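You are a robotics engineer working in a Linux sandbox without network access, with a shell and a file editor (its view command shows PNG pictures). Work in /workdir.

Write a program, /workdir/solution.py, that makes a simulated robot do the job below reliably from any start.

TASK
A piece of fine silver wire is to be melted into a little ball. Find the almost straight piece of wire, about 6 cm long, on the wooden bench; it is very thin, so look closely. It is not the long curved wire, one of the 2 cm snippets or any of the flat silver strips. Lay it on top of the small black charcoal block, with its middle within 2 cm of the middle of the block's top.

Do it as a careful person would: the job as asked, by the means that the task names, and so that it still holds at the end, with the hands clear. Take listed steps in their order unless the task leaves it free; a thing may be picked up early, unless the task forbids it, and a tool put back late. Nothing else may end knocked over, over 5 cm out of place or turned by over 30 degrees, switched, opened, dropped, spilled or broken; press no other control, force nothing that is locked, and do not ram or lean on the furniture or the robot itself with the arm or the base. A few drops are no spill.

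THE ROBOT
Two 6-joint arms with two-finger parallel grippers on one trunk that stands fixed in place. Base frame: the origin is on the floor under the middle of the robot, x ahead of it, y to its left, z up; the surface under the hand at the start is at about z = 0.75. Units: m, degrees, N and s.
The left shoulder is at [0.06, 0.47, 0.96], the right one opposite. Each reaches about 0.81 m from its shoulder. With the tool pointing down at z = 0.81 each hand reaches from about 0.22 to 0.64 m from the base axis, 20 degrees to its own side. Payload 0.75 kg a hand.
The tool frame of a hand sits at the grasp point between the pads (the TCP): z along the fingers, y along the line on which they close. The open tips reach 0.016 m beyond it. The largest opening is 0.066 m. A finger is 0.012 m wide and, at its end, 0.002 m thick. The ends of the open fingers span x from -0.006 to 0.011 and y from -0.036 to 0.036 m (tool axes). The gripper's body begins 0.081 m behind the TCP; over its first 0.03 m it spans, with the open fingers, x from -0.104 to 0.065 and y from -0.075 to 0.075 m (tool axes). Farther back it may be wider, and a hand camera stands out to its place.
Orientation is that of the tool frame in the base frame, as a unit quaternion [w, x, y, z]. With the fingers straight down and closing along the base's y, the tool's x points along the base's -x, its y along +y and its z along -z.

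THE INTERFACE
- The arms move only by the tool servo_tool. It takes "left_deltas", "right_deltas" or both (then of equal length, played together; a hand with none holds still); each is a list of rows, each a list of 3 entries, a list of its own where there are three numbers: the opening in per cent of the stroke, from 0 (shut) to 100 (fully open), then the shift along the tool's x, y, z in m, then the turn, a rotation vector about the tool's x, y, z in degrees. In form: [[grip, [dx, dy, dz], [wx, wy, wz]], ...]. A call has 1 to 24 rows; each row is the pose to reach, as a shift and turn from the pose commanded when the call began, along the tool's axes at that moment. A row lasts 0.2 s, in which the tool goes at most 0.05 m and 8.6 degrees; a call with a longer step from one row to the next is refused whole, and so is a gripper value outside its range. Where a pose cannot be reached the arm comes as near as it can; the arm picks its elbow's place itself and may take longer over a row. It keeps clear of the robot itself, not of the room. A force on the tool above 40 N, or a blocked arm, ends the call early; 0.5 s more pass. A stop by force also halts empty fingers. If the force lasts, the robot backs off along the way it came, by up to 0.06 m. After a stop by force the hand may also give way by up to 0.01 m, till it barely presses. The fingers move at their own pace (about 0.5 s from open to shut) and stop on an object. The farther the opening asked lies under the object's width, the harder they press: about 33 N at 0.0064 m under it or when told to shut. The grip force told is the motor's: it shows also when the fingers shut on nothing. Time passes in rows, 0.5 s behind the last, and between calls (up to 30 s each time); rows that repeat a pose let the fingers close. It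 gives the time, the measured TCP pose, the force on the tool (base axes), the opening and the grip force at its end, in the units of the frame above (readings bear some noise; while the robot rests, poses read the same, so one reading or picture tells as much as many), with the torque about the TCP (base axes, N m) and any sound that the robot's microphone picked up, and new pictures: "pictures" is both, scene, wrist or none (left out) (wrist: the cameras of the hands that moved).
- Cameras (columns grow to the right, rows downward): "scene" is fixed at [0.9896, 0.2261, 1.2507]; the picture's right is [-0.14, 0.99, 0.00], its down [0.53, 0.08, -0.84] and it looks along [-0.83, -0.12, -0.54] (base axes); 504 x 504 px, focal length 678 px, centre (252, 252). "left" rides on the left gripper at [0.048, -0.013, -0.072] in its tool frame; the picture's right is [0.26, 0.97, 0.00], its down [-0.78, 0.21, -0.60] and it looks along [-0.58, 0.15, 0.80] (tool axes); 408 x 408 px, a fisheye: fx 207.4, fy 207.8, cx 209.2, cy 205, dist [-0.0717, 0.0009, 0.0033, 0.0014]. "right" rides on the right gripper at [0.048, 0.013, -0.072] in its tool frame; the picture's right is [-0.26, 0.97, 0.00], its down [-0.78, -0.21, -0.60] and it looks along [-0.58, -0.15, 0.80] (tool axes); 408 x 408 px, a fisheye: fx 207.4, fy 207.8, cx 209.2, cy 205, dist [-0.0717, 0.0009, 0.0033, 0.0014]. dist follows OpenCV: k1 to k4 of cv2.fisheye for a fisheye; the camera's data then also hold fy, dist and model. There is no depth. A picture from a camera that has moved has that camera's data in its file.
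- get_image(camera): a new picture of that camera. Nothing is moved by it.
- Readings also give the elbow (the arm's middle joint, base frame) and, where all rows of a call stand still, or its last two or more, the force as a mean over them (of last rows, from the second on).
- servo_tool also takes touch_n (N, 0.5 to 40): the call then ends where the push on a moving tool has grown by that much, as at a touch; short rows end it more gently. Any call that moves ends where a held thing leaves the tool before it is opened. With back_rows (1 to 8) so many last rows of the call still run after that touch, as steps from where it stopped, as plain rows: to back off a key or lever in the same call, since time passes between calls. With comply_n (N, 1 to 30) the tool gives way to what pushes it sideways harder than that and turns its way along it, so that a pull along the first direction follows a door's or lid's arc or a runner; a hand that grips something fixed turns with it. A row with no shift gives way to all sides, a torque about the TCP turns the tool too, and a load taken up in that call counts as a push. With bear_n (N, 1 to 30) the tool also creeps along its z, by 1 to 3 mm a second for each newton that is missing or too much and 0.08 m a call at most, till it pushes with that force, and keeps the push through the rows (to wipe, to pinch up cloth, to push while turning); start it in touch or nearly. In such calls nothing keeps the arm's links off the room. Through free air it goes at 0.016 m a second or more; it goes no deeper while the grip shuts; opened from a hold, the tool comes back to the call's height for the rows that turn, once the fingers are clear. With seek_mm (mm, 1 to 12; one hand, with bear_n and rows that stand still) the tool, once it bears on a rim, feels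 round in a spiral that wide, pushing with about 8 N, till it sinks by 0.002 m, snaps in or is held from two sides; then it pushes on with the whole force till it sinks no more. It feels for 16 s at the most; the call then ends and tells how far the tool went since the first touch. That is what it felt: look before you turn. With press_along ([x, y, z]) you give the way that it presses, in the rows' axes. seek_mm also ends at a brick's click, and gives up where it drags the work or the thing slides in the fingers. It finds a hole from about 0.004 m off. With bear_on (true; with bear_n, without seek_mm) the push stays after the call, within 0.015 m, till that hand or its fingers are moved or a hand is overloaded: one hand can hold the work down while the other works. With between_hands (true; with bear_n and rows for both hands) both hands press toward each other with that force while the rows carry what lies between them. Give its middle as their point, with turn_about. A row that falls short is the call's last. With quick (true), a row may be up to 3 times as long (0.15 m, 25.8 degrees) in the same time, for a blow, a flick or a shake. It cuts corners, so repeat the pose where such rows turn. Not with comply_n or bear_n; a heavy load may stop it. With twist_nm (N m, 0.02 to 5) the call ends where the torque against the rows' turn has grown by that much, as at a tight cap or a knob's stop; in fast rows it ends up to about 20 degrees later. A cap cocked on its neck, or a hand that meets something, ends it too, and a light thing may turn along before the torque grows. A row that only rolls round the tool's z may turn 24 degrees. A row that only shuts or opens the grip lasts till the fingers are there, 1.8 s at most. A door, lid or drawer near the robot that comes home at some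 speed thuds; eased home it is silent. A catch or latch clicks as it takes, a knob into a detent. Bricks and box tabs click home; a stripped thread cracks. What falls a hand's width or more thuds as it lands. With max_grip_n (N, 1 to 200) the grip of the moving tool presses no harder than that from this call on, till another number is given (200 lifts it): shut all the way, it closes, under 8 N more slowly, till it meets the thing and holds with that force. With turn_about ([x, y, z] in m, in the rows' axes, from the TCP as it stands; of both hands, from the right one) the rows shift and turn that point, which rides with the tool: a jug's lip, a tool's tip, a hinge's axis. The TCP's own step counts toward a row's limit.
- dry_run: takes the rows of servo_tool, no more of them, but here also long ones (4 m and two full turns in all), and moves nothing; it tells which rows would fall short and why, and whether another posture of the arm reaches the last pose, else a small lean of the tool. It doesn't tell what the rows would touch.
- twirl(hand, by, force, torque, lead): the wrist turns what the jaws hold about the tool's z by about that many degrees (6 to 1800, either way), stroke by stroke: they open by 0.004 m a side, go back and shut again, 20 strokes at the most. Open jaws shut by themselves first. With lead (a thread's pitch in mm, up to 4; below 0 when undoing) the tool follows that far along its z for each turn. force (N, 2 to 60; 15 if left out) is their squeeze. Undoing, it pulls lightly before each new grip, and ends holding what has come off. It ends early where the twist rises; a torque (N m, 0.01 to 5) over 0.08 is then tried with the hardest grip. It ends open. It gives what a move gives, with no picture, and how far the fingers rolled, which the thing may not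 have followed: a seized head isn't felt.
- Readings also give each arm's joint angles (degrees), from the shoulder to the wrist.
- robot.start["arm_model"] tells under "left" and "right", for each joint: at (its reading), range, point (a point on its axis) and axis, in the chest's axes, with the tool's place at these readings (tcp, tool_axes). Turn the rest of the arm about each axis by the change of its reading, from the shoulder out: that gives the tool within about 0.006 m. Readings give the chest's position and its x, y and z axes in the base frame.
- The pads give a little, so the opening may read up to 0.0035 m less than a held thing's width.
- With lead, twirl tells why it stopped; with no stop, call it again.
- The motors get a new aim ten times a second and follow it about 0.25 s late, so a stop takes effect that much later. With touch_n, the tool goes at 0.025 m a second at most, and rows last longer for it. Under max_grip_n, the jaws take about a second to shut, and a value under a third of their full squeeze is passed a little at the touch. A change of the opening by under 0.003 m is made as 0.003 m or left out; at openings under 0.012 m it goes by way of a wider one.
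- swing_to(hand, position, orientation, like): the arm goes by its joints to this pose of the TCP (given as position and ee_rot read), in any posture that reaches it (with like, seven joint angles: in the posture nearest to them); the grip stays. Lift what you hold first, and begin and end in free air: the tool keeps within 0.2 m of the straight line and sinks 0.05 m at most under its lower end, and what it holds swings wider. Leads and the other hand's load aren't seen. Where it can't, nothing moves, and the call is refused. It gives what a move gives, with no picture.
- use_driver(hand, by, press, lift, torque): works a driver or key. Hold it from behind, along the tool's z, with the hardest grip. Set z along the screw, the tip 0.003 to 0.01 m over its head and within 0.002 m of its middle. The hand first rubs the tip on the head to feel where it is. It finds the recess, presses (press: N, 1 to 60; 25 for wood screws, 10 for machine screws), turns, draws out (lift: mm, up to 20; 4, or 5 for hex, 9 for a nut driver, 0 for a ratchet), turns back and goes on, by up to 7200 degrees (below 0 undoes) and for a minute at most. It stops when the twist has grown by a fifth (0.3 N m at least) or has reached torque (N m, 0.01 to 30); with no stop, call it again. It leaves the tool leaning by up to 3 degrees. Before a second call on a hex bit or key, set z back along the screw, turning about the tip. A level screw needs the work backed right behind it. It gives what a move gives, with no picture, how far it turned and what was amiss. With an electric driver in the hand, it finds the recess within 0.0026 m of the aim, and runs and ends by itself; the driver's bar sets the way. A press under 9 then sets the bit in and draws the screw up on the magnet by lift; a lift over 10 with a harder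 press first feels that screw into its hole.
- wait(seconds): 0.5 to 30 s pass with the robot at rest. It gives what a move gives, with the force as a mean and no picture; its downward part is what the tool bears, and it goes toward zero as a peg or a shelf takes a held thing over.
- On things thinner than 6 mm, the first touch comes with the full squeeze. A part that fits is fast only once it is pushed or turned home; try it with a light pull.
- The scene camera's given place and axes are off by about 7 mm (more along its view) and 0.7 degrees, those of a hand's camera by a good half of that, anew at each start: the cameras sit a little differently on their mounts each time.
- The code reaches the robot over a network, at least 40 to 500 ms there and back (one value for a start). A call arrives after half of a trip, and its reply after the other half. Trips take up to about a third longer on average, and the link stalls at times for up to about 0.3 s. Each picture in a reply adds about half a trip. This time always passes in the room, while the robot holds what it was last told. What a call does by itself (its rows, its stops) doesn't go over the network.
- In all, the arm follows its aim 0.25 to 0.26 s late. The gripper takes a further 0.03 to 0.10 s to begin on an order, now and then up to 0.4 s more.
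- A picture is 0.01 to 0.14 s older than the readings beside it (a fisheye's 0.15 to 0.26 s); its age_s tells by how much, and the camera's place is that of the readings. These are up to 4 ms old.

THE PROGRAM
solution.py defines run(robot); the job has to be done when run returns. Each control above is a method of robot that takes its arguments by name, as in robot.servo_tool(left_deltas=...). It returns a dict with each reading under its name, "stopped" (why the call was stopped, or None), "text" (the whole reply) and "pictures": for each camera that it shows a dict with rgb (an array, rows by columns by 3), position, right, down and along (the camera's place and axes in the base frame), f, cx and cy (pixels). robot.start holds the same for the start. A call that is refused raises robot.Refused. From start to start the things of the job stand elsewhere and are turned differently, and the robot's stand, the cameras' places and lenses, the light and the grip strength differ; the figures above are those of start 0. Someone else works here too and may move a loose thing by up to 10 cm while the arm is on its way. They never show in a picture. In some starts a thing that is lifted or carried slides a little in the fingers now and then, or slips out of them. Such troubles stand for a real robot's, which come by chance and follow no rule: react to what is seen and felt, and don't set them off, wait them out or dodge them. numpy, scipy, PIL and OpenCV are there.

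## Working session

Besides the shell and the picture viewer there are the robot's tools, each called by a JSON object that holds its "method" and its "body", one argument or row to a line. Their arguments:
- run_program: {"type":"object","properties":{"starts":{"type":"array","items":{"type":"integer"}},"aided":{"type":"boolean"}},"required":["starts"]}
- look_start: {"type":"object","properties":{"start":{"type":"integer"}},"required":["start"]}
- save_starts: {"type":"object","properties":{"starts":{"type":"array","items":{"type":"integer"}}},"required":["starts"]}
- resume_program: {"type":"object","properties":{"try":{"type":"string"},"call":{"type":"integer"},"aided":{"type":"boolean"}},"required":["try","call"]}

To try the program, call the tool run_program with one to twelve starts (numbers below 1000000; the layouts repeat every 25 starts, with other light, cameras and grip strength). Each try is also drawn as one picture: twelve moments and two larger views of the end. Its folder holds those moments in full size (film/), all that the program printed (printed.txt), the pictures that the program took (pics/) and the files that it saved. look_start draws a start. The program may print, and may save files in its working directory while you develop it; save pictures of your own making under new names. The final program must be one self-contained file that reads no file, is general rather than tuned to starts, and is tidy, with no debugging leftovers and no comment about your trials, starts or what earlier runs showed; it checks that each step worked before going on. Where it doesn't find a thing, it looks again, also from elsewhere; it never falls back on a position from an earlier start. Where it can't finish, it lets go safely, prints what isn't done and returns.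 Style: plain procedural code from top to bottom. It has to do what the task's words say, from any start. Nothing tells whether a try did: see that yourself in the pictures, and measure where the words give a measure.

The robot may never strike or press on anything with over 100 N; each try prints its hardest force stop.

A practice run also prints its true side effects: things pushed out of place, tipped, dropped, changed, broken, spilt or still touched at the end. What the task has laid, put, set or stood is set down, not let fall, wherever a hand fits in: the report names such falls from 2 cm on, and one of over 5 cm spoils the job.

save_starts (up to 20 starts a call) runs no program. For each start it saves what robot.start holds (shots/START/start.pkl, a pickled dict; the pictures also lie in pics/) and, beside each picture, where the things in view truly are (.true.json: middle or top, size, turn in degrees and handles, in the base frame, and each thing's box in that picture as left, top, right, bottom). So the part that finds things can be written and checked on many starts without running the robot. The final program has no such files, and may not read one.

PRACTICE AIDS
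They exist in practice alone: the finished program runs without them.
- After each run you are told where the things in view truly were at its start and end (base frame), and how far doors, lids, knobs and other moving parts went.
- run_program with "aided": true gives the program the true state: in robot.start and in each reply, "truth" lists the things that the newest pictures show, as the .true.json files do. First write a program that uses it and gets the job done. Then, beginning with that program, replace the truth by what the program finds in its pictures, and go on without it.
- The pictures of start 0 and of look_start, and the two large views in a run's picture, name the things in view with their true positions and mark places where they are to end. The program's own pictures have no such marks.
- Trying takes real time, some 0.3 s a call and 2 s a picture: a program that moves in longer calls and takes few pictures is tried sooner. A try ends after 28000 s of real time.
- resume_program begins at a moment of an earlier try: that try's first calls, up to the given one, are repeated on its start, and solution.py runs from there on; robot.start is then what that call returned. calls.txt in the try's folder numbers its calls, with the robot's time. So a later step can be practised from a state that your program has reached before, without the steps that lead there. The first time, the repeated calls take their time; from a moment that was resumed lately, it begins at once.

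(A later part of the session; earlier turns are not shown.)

```bash
cd /workdir; cat src/find.py
```

```text
# ---------------------------------------------------------------- what is on the bench

def shown(view, points):
    return sample(view, view['clear'], points) > 0.99


def median(image, size):
    """A median filter for values between 0 and 1."""
    return blur(cv2.medianBlur(np.clip(image * 255, 0, 255).astype(np.uint8), size).astype(np.float32), 1.5) / 255


def solid(mask, radius):
    mask = cv2.morphologyEx(mask.astype(np.uint8), cv2.MORPH_CLOSE, disc(3))
    return cv2.morphologyEx(mask, cv2.MORPH_OPEN, disc(radius))


def find_bulky(views):
    """The cells of the map where most views show no wood: thick things, and what lies beyond the bench."""
    weights = [shown(view, MAP) / pixel_size(view, MAP) for view in views]
    wood = sum(weight * sample(view, view['wood'], MAP) for view, weight in zip(views, weights))
    return solid(wood <= 0.3 * sum(weights), 2) > 0


def find_shiny(views):
    """How clearly each cell shows metal: it stands out from the wood and, unlike the grain, differs between views."""
    details, weights = [], []
    for view in views:
        light = sample(view, view['light'], MAP, cv2.INTER_CUBIC) / 5.6
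        covered = cv2.dilate(solid(sample(view, view['wood'], MAP) < 0.5, 8), disc(4))
        size = pixel_size(view, MAP)
        details.append(np.clip((light - median(light, 15)) * 5.6, -0.4, 0.4))
        weights.append((shown(view, MAP) & (size < 0.0028) & (covered == 0)) / (size * 1000) ** 2)
    weights = np.array(weights) / np.maximum(sum(weights), 1e-6)
    power = (weights * np.square(details)).sum(0)
    change = np.sqrt(np.maximum(power - (weights * details).sum(0) ** 2, 0))
    return sum(share * sign / np.maximum(median(sign * 4, 41) / 4, floor)
               for share, sign, floor in ((0.6, change, 0.01), (0.4, np.sqrt(power), 0.025))).astype(np.float32)


def find_small(shiny):
    """The cells under small and thin things: 1 where they show clearly, less where it may be grain."""
    smooth = blur(np.minimum(shiny, 6), 0.8)
    groups, count = ndimage.label(smooth > 2.5, np.ones((3, 3)))
    mass = ndimage.sum_labels(np.clip(shiny - 2.5, 0, 3), groups, np.arange(count + 1))
    small = np.where(groups > 0, np.interp(mass[groups], [10, 45], [0, 1]), 0)
    return np.maximum(small, ndimage.binary_dilation(small > 0.7, np.ones((3, 3)), 12, smooth > 1.75))


def patch(middle, heading, along, across):
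    """Points about the middle: columns run along the heading, rows to its left."""
    return middle + np.asarray(along)[None, :, None] * unit(heading) + np.asarray(across)[:, None, None] * unit(heading + 90)


def read_map(image, points):
    cells = ((points - MAP[0, 0]) * 1000).astype(np.float32)
    return cv2.remap(np.asarray(image, np.float32), cells[..., 1], cells[..., 0], cv2.INTER_LINEAR, borderMode=cv2.BORDER_REPLICATE)


def footprint(views, looks, heights, unseen):
    """How much each cell has a look at all these heights, as under an upright thing."""
    total, weights = 1e-3 * unseen, 1e-3
    for view in views:
        layers, image = [MAP + height * UP for height in heights], looks(view['colour']).astype(np.float32)
        weight = np.min([shown(view, layer) for layer in layers], 0) / (pixel_size(view, MAP) * 1000) ** 2
        total, weights = total + weight * np.min([sample(view, image, layer) for layer in layers], 0), weights + weight
    return (total / weights).astype(np.float32)


def dark_grey(colour):
    return np.clip(-colour[..., 0] / 0.8, 0, 0.5) + np.clip(-colour[..., 1] / 0.2, -0.3, 0.5)


def teal(colour):
    return (colour[..., 1] < -0.7) & (colour[..., 2] > 0.15)


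def brass(colour):
    return (colour[..., 0] < -0.7) & (colour[..., 1] > 0.45) & (colour[..., 2] > 0.13 * colour[..., 1])


def steel(colour):
    return (colour[..., 0] > -1) & (colour[..., 1] < -0.12) & (np.abs(colour[..., 2]) < 0.08)


def find_block(views):
    """The dark grey oblong of the block's size that is mottled all over: its middle, heading and score."""
    grey = footprint(views, dark_grey, (0.002, 0.01, 0.018), 0.4)
    top = np.dstack([footprint(views, lambda colour: colour[..., k], BLOCK[2:], 0) for k in range(3)])
    hue = np.clip(2 - np.abs(blur(top, 2) - [-0.75, -0.08, 0]) / [0.5, 0.1, 0.025], 0, 1).min(2)
    mottled = np.clip(np.sqrt(blur((blur(top[..., 0], 1.2) - blur(top[..., 0], 4)) ** 2, 2)) / 0.06, 0, 1)
    offsets = np.dstack(np.mgrid[-50:51, -50:51]) / 1000
    best = dict(score=-1)
    for heading in range(-90, 90, 5):
        along, across = offsets @ unit(heading)[:2], offsets @ unit(heading + 90)[:2]

        def mean(left, right, low, high, image=grey):
            inside = (along > left) & (along < right) & (across > low) & (across < high)
            return cv2.filter2D(image, -1, inside / inside.sum())

        a, b = BLOCK[:2] / 2
        sides = np.sort([mean(a, a + 0.009, -b, b), mean(-a - 0.009, -a, -b, b),
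                         mean(-a, a, b, b + 0.009), mean(-a, a, -b - 0.009, -b)], 0)
        score = mean(-a, a, -b, b) - 0.6 * sides.mean(0) - 0.4 * sides[2]
        score *= mean(0.006 - a, a - 0.006, 0.006 - b, b - 0.006, hue * mottled) ** 2
        cell = np.unravel_index(score.argmax(), score.shape)
        if score[cell] > best['score']:
            best = dict(at=MAP[cell], heading=heading, score=float(score[cell]))
    return best


def top_of(block, margin=0):
    """A millimetre patch on the block's top."""
    along, across = (np.arange(-half - margin, half + margin + 1) / 1000 for half in (31, 13))
    return patch(block['at'] + BLOCK[2] * UP, block['heading'], along, across)


def mottling(view, points):
    """The brightness at these points, less the glint of a wire."""
    return blur(cv2.medianBlur(sample(view, view['colour'][..., 0], points), 5), 0.7)


def without_shade(light, seen):
    return light - blur(light * seen, 7) / (blur(seen * 1.0, 7) + 1e-4)


def recognise_block(view, block):
    """The block with its place corrected, if its mottled top shows within 8 mm of where it stood; else None."""
    points = top_of(block, 8)
    seen, best = shown(view, points), (0, None)
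    light, top = without_shade(mottling(view, points), seen), without_shade(block['top'], block['top'] < np.inf)
    for i, j in np.ndindex(17, 17):
        box = np.s_[i:i + 27, j:j + 63]
        if seen[box].mean() > 0.3:
            best = max(best, (np.corrcoef(light[box][seen[box]], top[seen[box]])[0, 1], (i + 13, j + 31)))
    note('  block seen %.2f' % best[0], best[1] and mm(level(points[best[1]]) - block['at']))  # dev
    return dict(block, at=level(points[best[1]])) if best[0] > 0.6 else None


def find_torch(views, scene):
    """Balls (x, y, z, radius) that fill the blowtorch: its teal tank, and its nozzle wherever that may point."""
    tank = blur(footprint(views, teal, (0.024, 0.092), 0), 8)
    if tank.max() < 0.05:
        return np.zeros((0, 4))
    front = MAP[np.unravel_index(tank.argmax(), tank.shape)]
    foot = front + 0.008 * unit(bearing(front - np.mean([view['at'] for view in views], 0)))
    ways = np.array([unit(heading) for heading in range(0, 360, 5)])

    def seen(looks, radii, height):
        points = foot + np.multiply.outer(radii, ways) + height * UP
        weights = [shown(view, points).all(0) / ((view['at'] - points[0]) ** 2).sum(1) + 1e-6 for view in views + [scene]]
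        votes = [sample(view, looks(view['colour']).astype(np.float32), points).mean(0) for view in views + [scene]]
        return np.average(votes, 0, weights)

    neck = ndimage.gaussian_filter1d(seen(brass, [0.022, 0.025], 0.13), 4, mode='wrap')
    nozzle = ndimage.gaussian_filter1d(neck * seen(steel, [0.034, 0.04, 0.046, 0.052], 0.134), 1, mode='wrap')
    return np.array([[*foot + height * UP, 0.02] for height in (0.03, 0.06, 0.085, 0.1, 0.115, 0.133)]
                    + [[*foot + out * way + 0.129 * UP, 0.01] for way in ways[nozzle > 0.7 * nozzle.max() - 0.01]
                       for out in (-0.023, 0.035, 0.053)])


def find_edge(views):
    """The bench's near edge as a point on it and the heading that leads in over the bench."""
    points = []
    for view in views:
        light, wood = sample(view, view['light'], MAP[:200]), sample(view, view['wood'], MAP[:200]) > 0.5
        seen = shown(view, MAP[:200]) & (pixel_size(view, MAP[:200]) < 0.002)
        for j in range(150, 500, 4):
            i = np.argmax(np.convolve(wood[:, j], np.ones(25), 'valid') > 23)
            if i >= 8 and seen[i - 8:i + 8, j].all():
                points.append(MAP[i - 4 + np.gradient(light[:, j])[i - 4:i + 4].argmax(), j])
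    if len(points) < 20:
        raise Stuck("the bench's edge was not found")
    x, y, _ = np.array(points).T
    fit = least_squares(lambda line: line[0] + line[1] * y - x, [np.median(x), 0], loss='cauchy', f_scale=0.001).x
    return dict(at=level([fit[0], 0]), heading=-np.degrees(np.arctan(fit[1])))


def arc(wire, along):
    """Points of the wire, so far along it from its middle."""
    along = np.asarray(along, float)[..., None]
    bow = wire['side'] * WIRE_BOW * (2 * along / WIRE_LENGTH) ** 2
    return wire['at'] + along * unit(wire['heading']) + bow * unit(wire['heading'] + 90)


def thin_lines(view, points, bare):
    """How much each point of a half-millimetre patch looks like a thin line along its rows, and where it is seen.

    Only wood counts as a ground for the line, except in the bare cells of the map.
    """
    light = sample(view, view['light'], points, cv2.INTER_CUBIC)
    ground = np.maximum(sample(view, view['plain'], points), read_map(bare, points))
    seen = cv2.erode(ground * sample(view, view['clear'], points), np.ones((1, 3))) > 0.9
    middle = points[len(points) // 2, points.shape[1] // 2]
    near = int(np.clip(round(3400 * np.linalg.norm(view['at'] - middle) / view['f'][0]), 3, 5))
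    sides = [np.roll(cv2.blur(light, (7, 1)), shift, 0) for shift in (near, -near, near + 3, -near - 3)]
    darkest = np.minimum(np.minimum(*sides[:2]), np.minimum(*sides[2:]) + 0.04)
    lightest = np.maximum(np.maximum(*sides[:2]), np.maximum(*sides[2:]) - 0.04)
    line = cv2.dilate(np.maximum(np.maximum(darkest - light, light - lightest), 0), np.ones((2, 5)))
    noise = sum(np.roll(cv2.blur(line, (3, 7)), shift, 0) for shift in (7, -7)) / 2
    line = np.minimum(line / np.maximum(4 * noise, 0.2), 1)
    return line, np.roll(seen, near + 3, 0) & np.roll(seen, -near - 3, 0)


def runs_on(lines, wire, step):
    """How strongly a line goes on past the ends of this arc, straight or round a bend, as on the long wire."""
    along, across = np.arange(0.003, 0.016, step), np.arange(-10, 11) * step
    ends = [max(lines(patch(arc(wire, end * WIRE_LENGTH / 2), wire['heading'] + 90 - 90 * end + bend, along, across))[8:13].mean(1).max()
                for bend in range(-50, 51, 10)) for end in (1, -1)]
    return 0.6 * max(min(ends) - 0.3, 0) + 0.2 * max(max(ends) - 0.3, 0)


def find_wires(lines, middle, reach, headings, step):
    """Arcs of the short wire's length and bow that have a line on them but none beside or beyond them, best first."""
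    found, span = [], np.arange(-reach - 0.042, reach + 0.042, step)
    for heading in headings:
        points = patch(middle, heading, span, span)
        line = cv2.blur(lines(points), (round(0.005 / step), 1))
        near = np.linalg.norm(points - middle, axis=2) < reach
        for side in (1, -1):
            def part(along):
                across = side * WIRE_BOW * (2 * along / WIRE_LENGTH) ** 2
                return np.roll(line, (-round(across / step), -round(along / step)), (0, 1))

            quarters = [sum(part((k + i - 5.5) * WIRE_LENGTH / 12) for i in range(3)) / 3 for k in (0, 3, 6, 9)]
            on = 0.6 * np.mean(quarters, 0) + 0.4 * np.min(quarters, 0)
            beside = np.mean([np.roll(on, round(shift / step), 0) for shift in (-0.0045, -0.003, 0.003, 0.0045)], 0)
            beyond = cv2.dilate(np.maximum(*[part(end * 0.0335) + part(end * 0.0385) for end in (1, -1)]) / 2, np.ones((3, 1)))
            score = np.where(near, on - beside - 0.5 * np.maximum(beyond - beside, 0), -1)
            for _ in range(3):
                i, j = np.unravel_index(score.argmax(), score.shape)
                found.append(dict(at=points[i, j].copy(), heading=heading, side=side, score=float(score[i, j])))
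                score[np.ix_(np.abs(span - span[i]) < 0.004, np.abs(span - span[j]) < 0.03)] = -1
    wires = []
    for wire in sorted(found, key=lambda wire: -wire['score']):
        taken = [arc(other, np.linspace(-0.04, 0.04, 41)) for other in wires]
        if len(wires) < 12 and all(np.linalg.norm(points - wire['at'], axis=1).min() > 0.003 for points in taken):
            wires.append(dict(wire, score=wire['score'] - runs_on(lines, wire, step)))
    return sorted(wires, key=lambda wire: -wire['score'])


def along_arc(lines, wire, along):
    """The strength of the line at these places along the arc, less that of a doubtful one."""
    points = arc(wire, along) + np.arange(-20, 21)[:, None, None] * 0.0005 * unit(wire['heading'] + 90)
    return lines(points, 0.45)[19:22].max(0) - 0.45


def fit_ends(lines, wire):
    """Shifts the wire along its arc to where the line begins and ends."""
    along = np.arange(-84, 85) * 0.0005
    gain = np.convolve(along_arc(lines, wire, along), np.abs(along) <= WIRE_LENGTH / 2, 'same')
    shift = np.average(along, weights=np.exp(3 * (gain - gain.max())))
    bend = np.degrees(8 * wire['side'] * WIRE_BOW * shift / WIRE_LENGTH ** 2)
    return dict(wire, at=arc(wire, shift), heading=wire['heading'] + bend)


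def shiny_lines(shiny, points):
    """The same for a millimetre patch of the map."""
    metal = np.minimum(read_map(shiny, points), 8)
    sides = np.maximum(*[np.roll(cv2.blur(metal, (5, 1)), shift, 0) for shift in (2, -2)])
    return cv2.dilate(np.clip((metal - sides - 0.4) / (0.6 + 0.35 * sides), 0, 1), np.ones((1, 3)))
```

```bash
cd /workdir; cat src/arm.py src/plan.py
```

```text
# ---------------------------------------------------------------- the left arm

JOINTS = [0, 1, 3, 4, 5, 6]
DEAD_BAND = np.array([0.3, 2.4, 0.7, 0.5, 0.7, 0.5])
SAG = np.array([0, -0.9, 0, 0, -0.2, 0])
SHOULDER = np.eye(6)[1]
PRESS = 6
arm = {}


def read_pose(reply, hand='left'):
    w, x, y, z = reply[hand + '_ee_rot']
    return np.array(reply[hand + '_position'], float), Rotation.from_quat([x, y, z, w]).as_matrix()


def tool_axes(heading, lean=0.0, roll=0.0):
    """Fingers down, closing across the heading; a lean points them toward the heading, a roll to its left."""
    return Rotation.from_euler('ZYX', [heading, -lean, roll], degrees=True).as_matrix() @ np.diag([-1.0, 1.0, -1.0])


def forward(angles):
    """Tool position, tool axes and Jacobian (per degree) at these joint angles."""
    model = arm['model']
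    axes, origin, links = np.eye(3), np.zeros(3), []
    for joint, angle in zip(JOINTS, angles):
        axis = np.array(model['axis'][joint]) / np.linalg.norm(model['axis'][joint])
        point = np.array(model['point'][joint])
        links.append((axes @ axis, axes @ point + origin))
        bend = turn(axis * np.radians(angle - model['at'][joint]))
        origin = origin + axes @ (point - bend @ point)
        axes = axes @ bend
    tcp = axes @ np.array(model['tcp']) + origin
    jacobian = np.radians([np.r_[np.cross(axis, tcp - point), axis] for axis, point in links]).T
    return tcp + arm['chest'], axes @ Rotation.from_matrix(np.array(model['tool_axes']).T).as_matrix(), jacobian


def inverse(position, axes, angles):
    angles = np.array(angles, float)
    for _ in range(25):
        at, turned, jacobian = forward(angles)
        step = np.linalg.solve(jacobian, np.r_[position - at, rotation(axes @ turned.T)])
        angles += step * min(1, 20 / (np.abs(step).max() + 1e-9))
        if np.abs(step).max() < 1e-4:
            break
    return angles


def joints():
    return inverse(*read_pose(arm['reply']), np.array(arm['reply']['left_joint angles'])[JOINTS])


def command_joints():
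    return inverse(*arm['command'], joints())


def tip_pose():
    """Where the middle of the fingertips truly is, and the tool's true axes."""
    position, axes = read_pose(arm['reply'])
    return position + axes @ arm['tip'] + arm['shift'], arm['twist'] @ axes


def shoulder_place():
    return arm['chest'] + arm['model']['point'][1]


def wrist_place(tip, axes):
    """Where the wrist has to be for this pose of the fingertips, from the shoulder."""
    return tip - arm['shift'] - arm['twist'].T @ axes @ (arm['tip'] + [0, 0, 0.2]) - shoulder_place()


def joints_for(tip, axes):
    wrist, axes = wrist_place(tip, axes), arm['twist'].T @ axes
    wrist *= min(1, 0.602 / np.linalg.norm(wrist))
    guess = [-bearing(wrist), 30, 95, 0, 55, wrap(bearing(-axes[:, 0]) - bearing(wrist))]
    return inverse(shoulder_place() + wrist + 0.2 * axes[:, 2], axes, guess)


def play(robot, poses, **options):
    """Sends (grip, position, axes) rows, and keeps track of the pose that is commanded."""
    (position, axes), (grip, at, turned) = arm['command'], poses[0]
    spin = rotation(turned @ axes.T)
    shares = np.linspace(0, 1, int(max(np.linalg.norm(at - position) / 0.045, np.linalg.norm(spin) / 0.14)) + 2)[1:-1]
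    poses = [(grip, position + share * (at - position), turn(share * spin) @ axes) for share in shares] + poses
    for first in range(0, len(poses), 24):
        position, axes = arm['command']
        part = poses[first:first + 24]
        rows = [[grip, list(axes.T @ (at - position)), list(np.degrees(rotation(axes.T @ turned)))]
                for grip, at, turned in part]
        arm['reply'] = robot.servo_tool(left_deltas=rows, **options)
        arm['command'], arm['grip'] = part[-1][1:], part[-1][0]
        if arm['reply']['stopped']:
            arm['command'] = read_pose(arm['reply'])
            arm['holding'] &= 'left the tool' not in arm['reply']['stopped']
            return False
        short = re.search(r'out of reach.*?row (\d+)', arm['reply']['text'])
        if short and 'bear_n' in options:
            arm['command'] = part[int(short[1]) - 1][1:]
            return False
    return True


def move_joints(robot, angles, grip, step=0.03, hold=1, ahead=0, **options):
    """Moves the command to these joint angles; a first row takes it ahead by the joints' play."""
    limits = np.array(arm['model']['range'])[JOINTS].T + [[0.7], [-0.7]]
    start, angles = np.clip([command_joints() + ahead, angles], *limits)
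    (position, axes, _), (at, turned, _) = forward(start), forward(angles)
    count = int(np.ceil(max(np.linalg.norm(at - position) / step, np.linalg.norm(rotation(turned @ axes.T)) / 0.11, 1)))
    shares = np.minimum(np.arange(int(np.abs(ahead).max() < 0.5), count + hold + 1) / count, 1)
    return play(robot, [(grip,) + forward(start + (angles - start) * share)[:2] for share in shares], **options)


def steer(robot, goal, grip, **options):
    """One move to these joint angles, with each joint's sag and friction allowed for."""
    before = joints()
    way = np.sign(goal - before)
    moving = np.abs(goal - before) > [0.06, 0.12, 0.12, 0.18, 0.18, 0.36]
    command = command_joints()
    angles = np.where(moving, goal + arm['sag'] + way * DEAD_BAND / 2, command)
    ahead = moving * np.clip(angles - command - (goal - before), -DEAD_BAND, DEAD_BAND)
    free = move_joints(robot, angles, grip, ahead=ahead, **options)
    if free and 'out of reach' not in arm['reply']['text']:
        arm['sag'] = np.clip(arm['sag'] + moving * np.clip(0.75 * (goal - joints()), -1.5, 1.5), -5, 5)
    return free


def go(robot, tip, axes, grip, **options):
    return steer(robot, joints_for(tip, axes), grip, **options)


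def settle(robot, goal, grip, **options):
    """Repeats the move till the fingertips are there, but not against something that holds them up."""
    (position, axes, _), sag, heights = forward(goal), arm['sag'].copy(), []
    for within in (0.0014, 0.0014, 0.0016, 0.002, 0.0023, 0.0025, 0.0028, 0.003):
        free = steer(robot, goal, grip, **options)
        at, turned = read_pose(arm['reply'])
        heights.append(at[2] - position[2])
        if not free or (len(heights) > 2 and min(heights[-3:]) > 0.002 and np.ptp(heights[-3:]) < 0.001):
            arm['sag'] = sag
            return False
        off, askew = np.linalg.norm((at - position) * [1, 1, 0.5]), np.abs(rotation(axes.T @ turned) * [1, 1, 0.3]).max()
        if off < within and askew < 7 * within:
            return True
    return False


def pressing(force):
    return dict(bear_n=force, press_along=list(arm['command'][1].T @ [0, 0, -1.0]))


def touch_down(robot, tip, axes, grip):
    """Lands the fingertips there: the last millimetres by the shoulder alone, which keeps them from drifting."""
    goal = joints_for(tip, axes)
    if not settle(robot, goal - 0.7 * SHOULDER, grip, step=0.008):
        return False
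    angles = command_joints()
    angles[1] = goal[1] + arm['sag'][1] + DEAD_BAND[1] / 2 + 0.8
    if not move_joints(robot, angles, grip, step=0.005):
        return False
    return play(robot, [(grip,) + arm['command']] * 4, **pressing(PRESS)) and tip_pose()[0][2] < BENCH_Z + 0.005


def drag_lead(way):
    """How far the command must run ahead of fingertips that slide this way: shift and turn."""
    outward = unit(bearing(tip_pose()[0] - shoulder_place()))
    sideways = np.cross([0, 0, 1], outward)
    inward = (1 - np.clip(way @ outward / 0.3, -1, 1)) / 2
    return np.r_[-0.008 * inward * outward + 0.009 * (way @ sideways) * sideways,
                 np.radians(1.3 * inward * sideways + 0.55 * (way @ sideways) * outward)]


def slide_command(robot, change, count, **options):
    position, axes = arm['command']
    tip = position + axes @ arm['tip']
    poses = []
    for share in np.r_[np.arange(1, count + 1) / count, 1]:
        turned = turn(change[3:] * share) @ axes
        poses.append((arm['grip'], tip + change[:3] * share - turned @ arm['tip'], turned))
    return play(robot, poses, **options)


def drag(robot, path):
    """Slides the pressing fingertips through the (tip, axes) poses of the path."""
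    lead, last = np.zeros(6), tip_pose()
    for tip, axes in path:
        at, turned = tip_pose()
        ahead = np.r_[(tip - last[0]) * [1, 1, 0], rotation(axes @ last[1].T)]
        behind = np.r_[(last[0] - at) * [1, 1, 0], rotation(last[1] @ turned.T)]
        way = ahead[:3] + behind[:3]
        wanted = drag_lead(way / max(np.linalg.norm(way), 0.003))
        change = ahead + 0.6 * behind + wanted - lead
        change[3:] = arm['twist'].T @ change[3:]
        count = int(np.ceil(max(np.linalg.norm(change[:3]) / 0.003, np.linalg.norm(change[3:]) / 0.04, 1)))
        if not slide_command(robot, change, count, **pressing(PRESS)):
            return False
        lead, last = wanted, (tip, axes)
    return True


def slack():
    """How the command differs from the measured pose: shift of the fingertips over the bench, and turn."""
    (position, axes), (at, turned) = arm['command'], read_pose(arm['reply'])
    return np.r_[(position + axes @ arm['tip'] - at - turned @ arm['tip']) * [1, 1, 0], rotation(axes @ turned.T)]


def lift_off(robot):
    """Raises the fingertips by the shoulder alone, so that nothing is dragged."""
    arm['command'] = np.r_[arm['command'][0][:2], read_pose(arm['reply'])[0][2]], arm['command'][1]
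    move_joints(robot, command_joints() - 4 * SHOULDER, arm['grip'], step=0.008)
    angles, arm['sag'][1] = command_joints(), SAG[1]
    lag = joints()[1] + SAG[1] - DEAD_BAND[1] / 2 - angles[1]
    arm['command'] = arm['command'][0] + [0, 0, lag * forward(angles)[2][2, 1]], arm['command'][1]


# ---------------------------------------------------------------- where the hand and the wire may go

SPAN = 0.017
HAND = np.array([[[-0.035, -0.075, -0.14], [0.035, 0.075, -0.096]],  # boxes in tool axes, from the fingertips: the rail,
                 [[-0.115, -0.026, -0.17], [0, 0.026, -0.096]],  # the housing,
                 [[0, -0.028, -0.14], [0.067, 0.002, -0.08]],  # the camera,
                 [[-0.04, -0.04, -0.25], [0.04, 0.04, -0.096]],  # the wrist
                 [[-0.02, -0.045, -0.096], [0.02, 0.045, 0]]])  # and the fingers
BODY = np.array([low + (high - low) * share / 2 for low, high in HAND[:3] for share in np.ndindex(3, 3, 3)])
FINGERS = np.array([[x * height, y * (0.017 + height * 0.55), -height] for x in (-0.4, 0.4) for y in (-1, 0, 1)
                    for height in (0, 0.03, 0.06)])
PLACES = MAP[20:460:3, 100:580:3]
HEADINGS = np.arange(-90, 90, 7.5)
bench = dict(torch=np.zeros((0, 4)))


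def torch_gap(tips, axes):
    """How far the hand stays from the torch, with the fingertips at these places."""
    balls, gap = bench['torch'], np.full(tips.shape[:-1], 0.05)
    near = (np.linalg.norm(balls[:1, :2] - tips[..., None, :2], axis=-1) < 0.24).any(-1)
    if near.any():
        local = (balls[:, :3] - tips[near][:, None]) @ axes
        beyond = np.array([np.maximum(low - local, local - high).T for low, high in HAND])
        outside = np.linalg.norm(np.maximum(beyond, 0), axis=1) + np.minimum(beyond.max(1), 0)
        gap[near] = np.minimum((outside - balls[:, 3:]).min((0, 1)), 0.05)
    return gap


def clearance(tip, axes):
    """How far the hand stays from the torch, and above the block and the other tall things."""
    points, room = tip + np.r_[BODY, FINGERS] @ axes.T, torch_gap(tip, axes)
    if 'tall' in bench:
        away = read_map(bench['tall'], points[None])[0] - np.repeat([0.02, 0], [len(BODY), len(FINGERS)])
        room = min(room, np.maximum(away, points[:, 2] - BENCH_Z - 0.075).min())
        near = np.abs(in_block(bench['block'], points)) < BLOCK[:2] / 2 + 0.006
        room = np.where(near.all(1), 2 * (points[:, 2] - BENCH_Z - BLOCK[2]), room).min()
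    return room


def strain(tip, axes):
    """How awkward a pose is: stretched out, close to something, or with the wrist rolled near its stop."""
    wrist = wrist_place(tip, axes)
    forearm = axes.T @ (unit(bearing(wrist)) - 0.45 * UP)
    reach, roll = np.linalg.norm(wrist), 180 - abs(bearing(forearm))
    farthest = min(0.597, 0.59 + wrist[2] / 4)  # with the wrist low, the shoulder meets its stop sooner
    return (np.interp(reach, [0.565, 0.578, 0.7], [0, 0.5, 13]) + 300 * max(reach - farthest, 0)
            + np.interp(clearance(tip, axes), [-0.05, 0, 0.008, 0.02], [30, 7, 2.5, 0]) + np.interp(roll, [140, 168, 180], [0, 2.8, 16]))


def depth(points):
    """How far in from the bench's near edge."""
    return (points - bench['edge']['at']) @ unit(bench['edge']['heading'])


def stretch(points):
    """How far the wrist is from the shoulder when the hand stands upright there."""
    return np.linalg.norm(points - shoulder_place() - arm['shift'] + 0.215 * arm['twist'][2], axis=-1)


def elbow_room(points, heading):
    """How far from the torch the upright hand can stay on a wire with this heading, turned as the wrist allows."""
    outward = bearing(points - shoulder_place())
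    return np.max([np.where(np.abs(wrap(tool - outward)) < 160, torch_gap(points, tool_axes(tool)), -1)
                   for tool in (heading + 90, heading - 90)], 0)


def must_lean(points, heading):
    """Where the hand cannot stand nearly upright on a wire with this heading, for want of reach or for the torch."""
    far = stretch(points) - np.abs((points - shoulder_place()) @ unit(heading + 90)) * 0.028 > 0.587
    return far | (elbow_room(points, heading) < 0.012)


def in_block(block, points):
    """How far from the block's middle, along it and across it."""
    return (points - block['at']) @ np.array([unit(block['heading']), unit(block['heading'] + 90)]).T


def beside_block(block, margin):
    return (np.abs(in_block(block, MAP)) < BLOCK[:2] / 2 + margin).all(2)


def beside_wire(wire, margin):
    cells = np.ones(MAP.shape[:2], np.uint8)
    line = (arc(wire, np.linspace(-WIRE_LENGTH / 2, WIRE_LENGTH / 2, 9)) - MAP[0, 0])[:, 1::-1] * 1000
    cv2.polylines(cells, [line.round().astype(np.int32)], False, 0)
    return ndimage.distance_transform_edt(cells) < margin * 1000


def without_wire(things, wire):
    """The map of things, less the wire and the specks that its glints leave beside it."""
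    things = things * ~beside_wire(wire, 0.003)
    groups, count = ndimage.label(things > 0, np.ones((3, 3)))
    weight = np.where(beside_wire(wire, 0.015), 1, 40)
    return things * (ndimage.sum_labels(weight, groups, np.arange(count + 1)) >= 40)[groups]


def attachment(wire):
    """How much a line seems part of something else: it goes on at both ends, or runs into a handle."""
    things = (bench['things'] > 0.7).astype(np.uint8)
    beyond = arc(wire, np.outer([1, -1], np.arange(0.033, 0.046, 0.001)))
    thin, wide = (read_map(image, beyond).mean(1) for image in (cv2.dilate(things, disc(1)), cv2.morphologyEx(things, cv2.MORPH_OPEN, disc(3))))
    return 0.6 * max(thin.min() - 0.5, 0) + 0.2 * wide.max()


def nearness(cells):
    gap = ndimage.distance_transform_edt(~cells) if cells.any() else np.full(cells.shape, 99.0)
    return 12 * cells + 4 * np.exp(-gap / 1.3) + 0.04 * np.exp(-gap / 6)


def plan_routes():
    """For each place and heading of the wire, the next one on the safest way to the edge, where it lies square.

    The wire follows the fingertips best lengthwise, so turns and sideways moves cost more.
    """
    things, thick = bench['things'], cv2.dilate(bench['thick'].astype(np.uint8), disc(5)) > 0
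    for_wire = np.maximum(nearness(things > 0.7), 0.05 * nearness(things > 0.2))
    for_fingers = np.maximum(2 * for_wire, nearness(thick))
    offsets = np.dstack(np.mgrid[-32:33, -32:33]) / 1000
    inside, leaning, cost = depth(PLACES), np.array([must_lean(PLACES, heading) for heading in HEADINGS]), []
    for heading in HEADINGS:
        along, across = np.abs(offsets @ unit(heading)[:2]), np.abs(offsets @ unit(heading + 90)[:2])
        wire, fingers = (along < WIRE_LENGTH / 2) & (across < 0.0015), (np.abs(along - SPAN - 0.001) < 0.0015) & (across < 0.006)
        risk = cv2.filter2D(for_wire, -1, wire / 3) + cv2.filter2D(for_fingers, -1, fingers / 3)
        cost.append(1 + 3 * np.maximum(read_map(risk, PLACES), 0)
                    + np.interp(elbow_room(PLACES, heading), [-0.04, 0, 0.015, 0.035], [60, 15, 2, 0]))
    cost = np.array(cost) + np.interp(stretch(PLACES), [0.56, 0.587, 0.602, 0.68, 0.72], [0, 1.5, 12, 16, 200]) + 3 * leaning
    cost += np.interp(inside, [0.015, 0.027], [300, 0])
    nodes = np.arange(cost.size).reshape(cost.shape)
    links = [(nodes, np.roll(nodes, 1, 0), 12 * (cost + np.roll(cost, 1, 0)) + 1e5 * (leaning | np.roll(leaning, 1, 0)))]
    rows, columns = inside.shape
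    for i, j in ((1, 0), (0, 1), (1, 1), (1, -1), (2, 1), (2, -1), (1, 2), (1, -2)):
        here = np.s_[..., :rows - i, max(-j, 0):columns - max(j, 0)]
        there = np.s_[..., i:, max(j, 0):columns - max(-j, 0)]
        sideways = np.interp(np.abs(wrap(bearing(np.array([i, j])) - HEADINGS, 180)), [0, 14, 90], [0, 0.2, 6])[:, None, None]
        toll = (cost[here] + cost[there]) * (1 + sideways) + 100 * sideways * (leaning[here] | leaning[there])
        links.append((nodes[here], nodes[there], 3 * np.hypot(i, j) * toll))
    starts, ends, lengths = [np.concatenate([link[k].ravel() for link in links]) for k in range(3)]
    square = np.abs(HEADINGS - bench['edge']['heading'])[:, None, None] < 4
    goals = square & (np.abs(inside - 0.03) < 0.0016) & (np.abs(stretch(PLACES) - 0.46) < 0.1) & (cost < 4)
    if not goals.any():
        raise Stuck("there is no free place at the bench's edge")
    graph = sparse.csr_matrix((lengths, (starts, ends)), shape=(cost.size, cost.size))
    to_go, ahead, _ = dijkstra(graph, directed=False, indices=nodes[goals], return_predecessors=True, min_only=True)
    bench.update({'cost': cost, 'leaning': leaning, 'to go': to_go, 'next': ahead})


def node_at(step):
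    """The node of the plan that is nearest to this x, y and heading."""
    cell = np.round(np.r_[(step[2] + 90) / 7.5, (step[:2] - PLACES[0, 0, :2]) / 0.003]).astype(int)
    return np.ravel_multi_index(cell, bench['cost'].shape, mode=('wrap', 'clip', 'clip'))


def route_from(start):
    """The planned way of the wire as rows of x, y, heading, cost and whether the hand must lean."""
    route, node, heading = [], node_at(start), start[2]
    while node >= 0:
        k, i, j = np.unravel_index(node, bench['cost'].shape)
        heading += wrap(HEADINGS[k] - heading, 180)
        route.append([*PLACES[i, j, :2], heading, bench['cost'][k, i, j], bench['leaning'][k, i, j]])
        node = bench['next'][node]
    route = np.array(route + route[-1:] * 2)
    return np.c_[ndimage.uniform_filter1d(route[:, :4], 5, axis=0, mode='nearest'), route[:, 4]]
```

```bash
cd /workdir; sed -n 1,320p src/job.py
```

```text
# ---------------------------------------------------------------- moving about and looking

OPEN, SPREAD, AJAR, SHUT = 100, 52, 28, 0
HOVER = 0.033
NOWHERE = np.zeros(MAP.shape[:2], np.float32)
SURVEY = [(0.42, 0.05, 0.94, -45, 10), (0.58, 0.13, 0.94, -30, 15), (0.47, 0.24, 0.94, -30, -5),
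          (0.52, 0.18, 0.86, -10, -5), (0.47, 0.07, 0.86, -40, 0), (0.37, 0.0, 0.86, -45, -10),
          (0.36, 0.1, 0.86, -110, 0), (0.37, 0.19, 0.86, 0, -10)]


def crossing(tip, axes, height, fineness=1):
    """Poses on a level, straight way from above the fingertips to above the goal."""
    here, first, last = tip_pose()[0], joints(), joints_for(tip, axes)
    count = fineness * int(np.ceil(max(np.linalg.norm((tip - here)[:2]) / 0.06, np.abs(last - first)[3:].max() / 45, 1)))
    return [(level(here + share * (tip - here), height), arm['twist'] @ forward(first + share * (last - first))[1])
            for share in np.linspace(0, 1, count + 1)]


def travel(robot, tip, axes, grip):
    """Up, across and down to the goal; higher where the way would pass too close to the block or the torch."""
    here, turned = tip_pose()
    room = min(0.012, clearance(here, turned), clearance(tip, axes)) - 0.002
    if clearance(tip, axes) < 0:
        return False
    for height in np.maximum([0, BENCH_Z + 0.05, 0.93], max(here[2], tip[2])):
        if min(clearance(*pose) for pose in crossing(tip, axes, height, 6)) > room:
            break
    way = crossing(tip, axes, height)
    way = way[int(way[0][0][2] - here[2] < 0.012):len(way) - int(way[-1][0][2] - tip[2] < 0.012)]
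    return all(go(robot, *pose, grip, hold=0) for pose in way) and go(robot, tip, axes, grip, hold=2)


def withdraw(robot):
    """Raises the hand clear of everything: straight up, or backward along the fingers if the torch is in the way."""
    tip, axes = tip_pose()
    ways = max(0.95 - tip[2], 0) * np.array([UP, -axes[:, 2]])
    way = max(ways, key=lambda way: min(torch_gap(tip + np.linspace(0.2, 1, 9)[:, None] * way, axes).min(), 0.015))
    go(robot, tip + way, axes, arm['grip'])


def look(robot, reaches=(14, 5, 3)):
    """A picture from the hand. Where it can be fitted to the bench's grain, it also tells where the hand truly is."""
    view = make_view(robot.get_image(camera='left')['pictures']['left'])
    position, axes = read_pose(arm['reply'])
    tip, at, aim = position + axes @ arm['tip'], view['at'], view['axes']
    view['clear'] = clear_of_fingers(view, tip, axes, arm['reply']['left_finger_gap'])
    view['at'], view['axes'] = tip + arm['shift'] + arm['twist'] @ (at - tip), arm['twist'] @ aim
    fitted = register(view, bench['grain'], reaches) or register(view, bench['grain'], (35, 12, 5, 3))
    if fitted:
        arm['twist'] = fitted['axes'] @ aim.T
        arm['shift'] = fitted['at'] + arm['twist'] @ (tip - at) - tip
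    else: note('no registration')  # dev
    LOG[-1].update(view=dict(at=(fitted or view)['at'], axes=(fitted or view)['axes'], fitted=bool(fitted)), pose=(position, axes, arm['reply']['left_finger_gap'], arm['tip']))  # dev
    arm['view'] = dict(fitted or view, fitted=bool(fitted))
    return arm['view']


def overview(robot):
    """A new picture from the scene camera, with its corrected pose."""
    view = make_view(robot.get_image(camera='scene')['pictures']['scene'])
    return dict(view, at=bench['scene']['at'], axes=bench['scene']['axes'])


def block_has_moved(robot):
    """Whether the hand's last picture shows wood in the block's place, or the scene camera something new there."""
    near, points = arm['view'], top_of(bench['block'])
    if near['fitted'] and (sample(near, cv2.erode(near['wood'] * near['clear'], disc(1)), points) > 0.99).mean() > 0.45:
        note('  wood in the place of the block')  # dev
        return True
    view = overview(robot)
    free = sample(view, cv2.erode(view['plain'], disc(2)), points) > 0.99
    note('  block free %.2f same %.2f' % (free.mean(), np.corrcoef([mottling(some, points)[free] for some in (view, bench['scene'])])[0, 1] if free.sum() > 9 else 9))  # dev
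    return free.mean() > 0.75 and np.corrcoef([mottling(some, points)[free] for some in (view, bench['scene'])])[0, 1] < 0.6


def get_ready(robot):
    """Clears the scene camera's view, maps the bench's grain with it and finds the fingertips in the hand's camera."""
    start = robot.start
    arm.update(model=start['arm_model']['left'], chest=np.array(start['chest position']), reply=start,
               command=read_pose(start), grip=OPEN, holding=False, sag=SAG.copy(), follow=0.6,
               tip=np.array([0.004, 0, 0.015]), shift=np.zeros(3), twist=np.eye(3))
    position, axes = read_pose(start, 'right')
    aside = axes.T @ (np.array([0.3, -0.38, 1.05]) - position)
    shares = np.linspace(0, 1, int(np.linalg.norm(aside) / 0.045) + 2)[1:]
    robot.servo_tool(right_deltas=[[OPEN, list(aside * share), [0, 0, 0]] for share in shares])
    go(robot, np.array([0.3, 0.45, 1.03]), tool_axes(0), OPEN)
    bench['scene'] = make_view(robot.get_image(camera='scene')['pictures']['scene'])
    bench['grain'] = wood_grain(bench['scene'])
    for x, y, z, heading, lean in SURVEY[:3]:
        go(robot, np.array([x, y, z]), tool_axes(heading, lean), OPEN, hold=3)
        view = make_view(robot.get_image(camera='left')['pictures']['left'])
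        position, axes = read_pose(arm['reply'])
        tip, miss = find_fingertips(dict(view, at=axes.T @ (view['at'] - position), axes=axes.T @ view['axes']))
        note('tips', np.round(tip * 1000, 1), round(miss, 1))  # dev
        if miss < 2.5:
            arm['tip'] = tip
            return
    raise Stuck("the fingertips were not found in the hand's camera")


def survey(robot, offset):
    """Looks over the bench, first from above the torch and then from lower down."""
    views = []
    for poses in (SURVEY[:3], SURVEY[3:]):
        for x, y, z, heading, lean in poses:
            pose = np.array([x, y, z]) + offset, tool_axes(heading + 500 * offset[1], lean)
            if clearance(*pose) > 0.015 and travel(robot, *pose, OPEN):
                views += [view for view in [look(robot, (25, 10, 4))] if view['fitted']]
        if not views:
            raise Stuck("the hand's camera does not recognise the bench")
        if not len(bench['torch']):
            bench['torch'] = find_torch(views, bench['scene'])
    if 'edge' in bench:
        bench['scene'] = overview(robot)
    else:
        bench['scene'], *views = true_up(bench['scene'], views)
    map_bench(views)


def map_bench(views):
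    """Finds the bench's edge, the torch, the block and all that shines."""
    grains = [wood_grain(view) for view in views + [bench['scene']]]
    seen = sum(grain[1] for grain in grains)
    bench['grain'] = sum(grain[0] for grain in grains) / np.maximum(seen, 1), np.minimum(seen, 1)
    bench.update(edge=find_edge(views), torch=find_torch(views, bench['scene']), block=find_block(views),
                 shiny=find_shiny(views))
    on_bench, block = depth(MAP) > 0.006, bench['block']
    block['top'] = sum(mottling(view, top_of(block)) / pixel_size(view, block['at']) ** 2
                       for view in views + [bench['scene']] if shown(view, top_of(block)).all())
    bulky = find_bulky(views) & on_bench & ~beside_block(block, 0.02)
    round_torch = (np.linalg.norm(MAP[..., None, :2] - bench['torch'][:1, :2], axis=3) < 0.06).any(2)
    bench['tall'] = ndimage.distance_transform_edt((solid(bulky, 7) == 0) | round_torch).astype(np.float32) / 1000
    bench['thick'] = (solid(bulky, 7) > 0) | beside_block(block, 0.002)
    bench['things'] = np.maximum(find_small(bench['shiny']) * on_bench * ~beside_block(block, 0.01), bulky | bench['thick'])
    note('survey', len(views), 'block', mm(block['at']), block['heading'], round(block['score'], 2), 'torch', len(bench['torch']), mm(bench['torch'][:1, :2]), mm(bench['torch'][8::3, :2].mean(0)), 'edge', mm(bench['edge']['at'][0]))  # dev


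def lines_in(views, others, bare):
    """The thin lines that these views show, leaving out those that belong to other things."""
    def lines(points, hidden=0.3):
        line, seen = np.array([thin_lines(view, points, bare) for view in views], np.float32).swapaxes(0, 1)
        line = np.sqrt((seen * line ** 2).sum(0) / np.maximum(seen.sum(0), 1))
        return np.where(seen.any(0) & (read_map(others, points) < 0.5), line, np.float32(hidden))

    return lines


def measure_wire(lines, guess, reach, swing):
    """The wire near its guessed place and heading."""
    wires = find_wires(lines, guess['at'], reach, guess['heading'] + np.arange(-swing, swing + 1, 2.5), 0.0005)
    wire = max(wires, key=lambda wire: wire['score'] - 3 * np.linalg.norm(wire['at'] - guess['at']))
    return fit_ends(lines, find_wires(lines, wire['at'], 0.003, wire['heading'] + np.arange(-1.5, 2, 1), 0.0005)[0])


def look_at_wire(robot, wire, hold, others, reach=0.02, swing=25, sure=0.55):
    """Hovers over the wire with the hand turned for this hold, and measures it; from more places if it shows dimly."""
    tip = hold['tip'] + 0.008 * unit(bearing(-hold['axes'][:, 0]))
    tip = level(tip + max(0.004 - depth(tip), 0) * unit(bench['edge']['heading']), BENCH_Z + HOVER)
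    aside = [tip + way * 0.022 * unit(wire['heading']) for way in (1, -1)]
    aside = min(aside, key=lambda place: strain(place, hold['axes']) + (depth(place) < 0.004))
    views, found = [], dict(wire, score=0)
    for place, enough in ((tip, sure), (aside, sure), (tip + 0.006 * UP, sure - 0.15)):
        if found['score'] < enough and travel(robot, place, hold['axes'], hold['grip'] if hold['steps'] else OPEN):
            views.append(look(robot))
            if np.linalg.norm(tip_pose()[0] - place) > 0.009 and go(robot, place, hold['axes'], arm['grip'], hold=2):
                views[-1] = look(robot)
            wires = [measure_wire(lines_in(some, others, depth(MAP) < 0.004), wire, reach, swing)
                     for some in (views, views[-1:])[:len(views)]]
            found = max(wires + [found], key=lambda wire: wire['score'])
            note('  look' + '2' * (len(views) - 1), mm(found['at'][:2]), round(found['heading']), found['side'], 'score %.2f' % found['score'], 'miss', mm([(found['at'] - wire['at']) @ unit(wire['heading']), (found['at'] - wire['at']) @ unit(wire['heading'] + 90)]), round(found['heading'] - wire['heading']), 'truth', wire_truth())  # dev
    return found


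def search_wire(robot):
    """Surveys the bench and looks closely at the likeliest lines, from other places too till one is the wire."""
    withdraw(robot)
    for offset in ([0, 0, 0], [-0.03, -0.05, 0], [0.01, 0.05, 0]):
        survey(robot, np.array(offset))
        if bench['block']['score'] < 0.2:
            continue
        guesses = find_wires(lambda points: np.where(depth(points) < 0.004, 0.35, shiny_lines(bench['shiny'], points)),
                             level([0.44, 0.09]), 0.25, np.arange(-90, 90, 2.5), 0.001)
        guesses = [guess for guess in guesses if depth(guess['at']) > 0
                   and read_map(bench['thick'], arc(guess, [np.linspace(-0.025, 0.025, 11)])).mean() < 0.15]
        guesses = [dict(guess, score=guess['score'] - attachment(guess)) for guess in guesses]
        guesses = sorted(guesses + bench.pop('last seen', []), key=lambda guess: -guess['score'])
        note('guesses', *['%.2f%s' % (g['score'], mm(g['at'][:2])) for g in guesses[:4]])  # dev
        best = dict(score=1.05)
        for guess in guesses[:4]:
            things = without_wire(bench['things'], guess)
            hold = pressing_hold(guess, [as_step(guess)], must_lean(guess['at'], guess['heading']))
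            hold = min(hold, raking_hold(guess, 0, 5), key=lambda hold: hold['strain'])
            if guess['score'] + 0.75 < best['score'] or hold['strain'] > 13:
                continue
            wire = look_at_wire(robot, guess, hold, things, 0.01, 5, 0.75)
            if wire['score'] > 0.35 and wire['score'] + guess['score'] > best['score']:
                best = dict(score=wire['score'] + guess['score'], wire=wire, things=without_wire(things, wire))
        if 'wire' in best:
            touched = (best['things'] > 0.7) & beside_wire(best['wire'], 0.004)
            bench.update(things=best['things'], touched=cv2.dilate(touched.astype(np.uint8), disc(4)))
            return best['wire']
    raise Stuck('the short wire and the block were not both found on the bench')


# ---------------------------------------------------------------- sliding the wire to the edge

def as_step(wire):
    return np.r_[wire['at'][:2], wire['heading']]


def carried(wire, step, tip, axes):
    """The pose of fingertips that have slid the wire to this step (x, y, heading)."""
    spin = turn(np.radians(step[2] - wire['heading']) * UP)
    return level(step) + spin @ (tip - wire['at']), spin @ axes


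def pressing_hold(wire, steps, leaning, along=None):
    """The easiest pose that presses on the wire for these steps: with spread fingers, or with shut ones on one spot.

    Across the wire the hand can lean only a little, or the fingers' corners would stand on the bench.
    """
    if leaning and along is None:
        along = SPAN * np.sign(unit(wire['heading']) @ (shoulder_place() - wire['at']))
    tip, holds = arc(wire, [-SPAN, SPAN] if along is None else [along]).mean(0), []
    for skew, side in itertools.product((0,) if along is None else (0, 25, -25), (90, -90)):
        heading = wire['heading'] + side + skew
        outward = [np.sign(unit(heading + way) @ (tip - shoulder_place())) for way in (0, 90)]
        for lean in (0, 1.5, 3, 4.5):
            for roll in range(0, 41, 8) if leaning else (0,):
                axes = tool_axes(heading, lean * outward[0], roll * outward[1])
                cost = max(strain(*pose) for pose in [(tip, axes)] + [carried(wire, step, tip, axes) for step in steps])
                cost += (1 + leaning) * (lean / 2.5) ** 2 + roll / 30 + abs(skew) / 20
                cost += 0.15 * np.linalg.norm(rotation(axes @ tip_pose()[1].T))
                place = tip + 0.001 * UP + lean * outward[0] * 0.0003 * unit(heading)
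                holds.append(dict(tip=place, axes=axes, grip=SPREAD if along is None else SHUT, steps=steps, strain=cost))
    return min(holds, key=lambda hold: hold['strain'])


def drawing_hold(wire, length):
    """Draws the wire lengthwise by the end that leads."""
    start, along = as_step(wire), 0.02 * np.sign(length)
    shift = length * unit(wire['heading'])
    leaning = any(must_lean(arc(wire, along) + share * shift, wire['heading']) for share in (0, 1))
    return pressing_hold(wire, [start + shift / 2, start + shift], leaning, along)


def far_side(wire):
    """The heading across the wire that leads away from the shoulder."""
    return wire['heading'] + 90 * np.sign(unit(wire['heading'] + 90) @ (wire['at'] - shoulder_place()))


def rake_to_freedom(wire):
    """How far the wire has to be raked, over free wood, to where the hand can stand upright on it; 0 if it cannot."""
    lengths = np.arange(0, 0.028, 0.003)
    nodes = [node_at(as_step(wire) - length * unit(far_side(wire))) for length in lengths]
    cost, leaning, to_go = (bench[name].flat[nodes] for name in ('cost', 'leaning', 'to go'))
    fit = ~leaning & (np.maximum.accumulate(cost) < cost[0] + 4) & (to_go < to_go[0] - 150)
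    return lengths[fit][:3].max() + 0.005 if leaning[0] and fit.any() else 0


def raking_hold(wire, length, toll):
    """For a wire that lies crosswise out of reach: the leaning fingers stand behind it and push it toward the shoulder."""
    away, start = far_side(wire), as_step(wire)
    tip, shift = arc(wire, [-SPAN, SPAN]).mean(0) + 0.011 * unit(away) + 0.002 * UP, length * unit(away)
    holds = [dict(tip=tip, axes=axes, grip=SPREAD, steps=[start - shift / 2, start - shift], strain=strain(tip, axes) + lean / 6 + toll)
             for lean in range(6, 34, 3) for axes in (tool_axes(away, lean), tool_axes(away + 180, -lean))]
    return min(holds, key=lambda hold: hold['strain'])


def pushing_hold(wire, crossed):
    """For a wire that lies across another: one finger stands beside it and pushes it off the other's nearer end."""
    def beside(side):
        points = patch(arc(wire, crossed), wire['heading'] + side, np.arange(0.008, 0.03, 0.001), np.arange(-0.015, 0.015, 0.001))
        return read_map(bench['things'], points).sum()

    way = unit(wire['heading'] + min((90, -90), key=beside))
    start = as_step(wire)
    tip = arc(wire, crossed - np.copysign(max(abs(crossed), 0.014), crossed)) + (SPAN - 0.006) * way + 0.003 * UP
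    holds = [dict(tip=tip, axes=axes, grip=SPREAD, steps=[start + 0.012 * way, start + 0.024 * way], strain=strain(tip, axes))
             for axes in (tool_axes(bearing(way) - side, 0, side / 15) for side in (90, -90))]
    return min(holds, key=lambda hold: hold['strain'])


def overhang(wire):
    """How far the wire's end stands out over the edge, and the wire's heading in over the bench."""
    skew = wrap(wire['heading'] - bench['edge']['heading'], 180)
    return WIRE_LENGTH / 2 - depth(wire['at']) / max(np.cos(np.radians(skew)), 0.1), bench['edge']['heading'] + skew


def shuffled(start, end, legs):
    """Steps to the end that also go to and fro lengthwise, where there is most room: a wire that slides turns easily."""
    def steps(offsets):
        travelled = np.cumsum(np.abs(np.diff(np.r_[0, offsets])))
        way = start + (travelled / travelled[-1])[:, None] * (end - start)
        return [step + offset * unit(step[2]) for step, offset in zip(way, offsets)]

    def risk(way):
        return sum(bench['cost'].flat[node_at(step)] for first, last in zip([start] + way, way) for step in np.linspace(first, last, 4))

    return min((steps(np.r_[np.resize([far, far - 0.02 * np.sign(far)], legs), 0])
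                for far in (0.01, -0.01, 0.014, -0.014, 0.018, -0.018)), key=risk)


def next_steps(start):
    """As much of the route as one stroke should do, and whether the hand must lean for it."""
    route = route_from(start)
    leaning = route[0, 4]
    if leaning:  # pressed on one spot, the wire follows only lengthwise
        across = unit(start[2] + 90)
        drift = (route[:, :3] - start) @ across
        route[:, :2] -= (drift - np.clip(drift, -0.003, 0.003))[:, None] * across[:2]
        route[:, 2] = start[2]
    moves = route[:, :3] - start
    gone = np.cumsum(np.hypot(*np.diff(route[:, :2], axis=0, prepend=route[:1, :2]).T) * np.interp(route[:, 3], [3, 10], [1, 1.6]))
    aside = np.abs([move @ unit(start[2] + move[2] / 2 + 90) for move in moves]) + SPAN * np.radians(np.abs(moves[:, 2]))
    allowed = 0.0035 / np.clip(1 - arm['follow'], 0.35, 0.5)  # a wire that slips out from under a fingertip shoots away
    last = max(np.searchsorted(np.maximum.accumulate(np.maximum(gone / 0.045, aside / allowed)), 1) - 1, 2)
    switches = np.flatnonzero(route[:, 4] != leaning)
```

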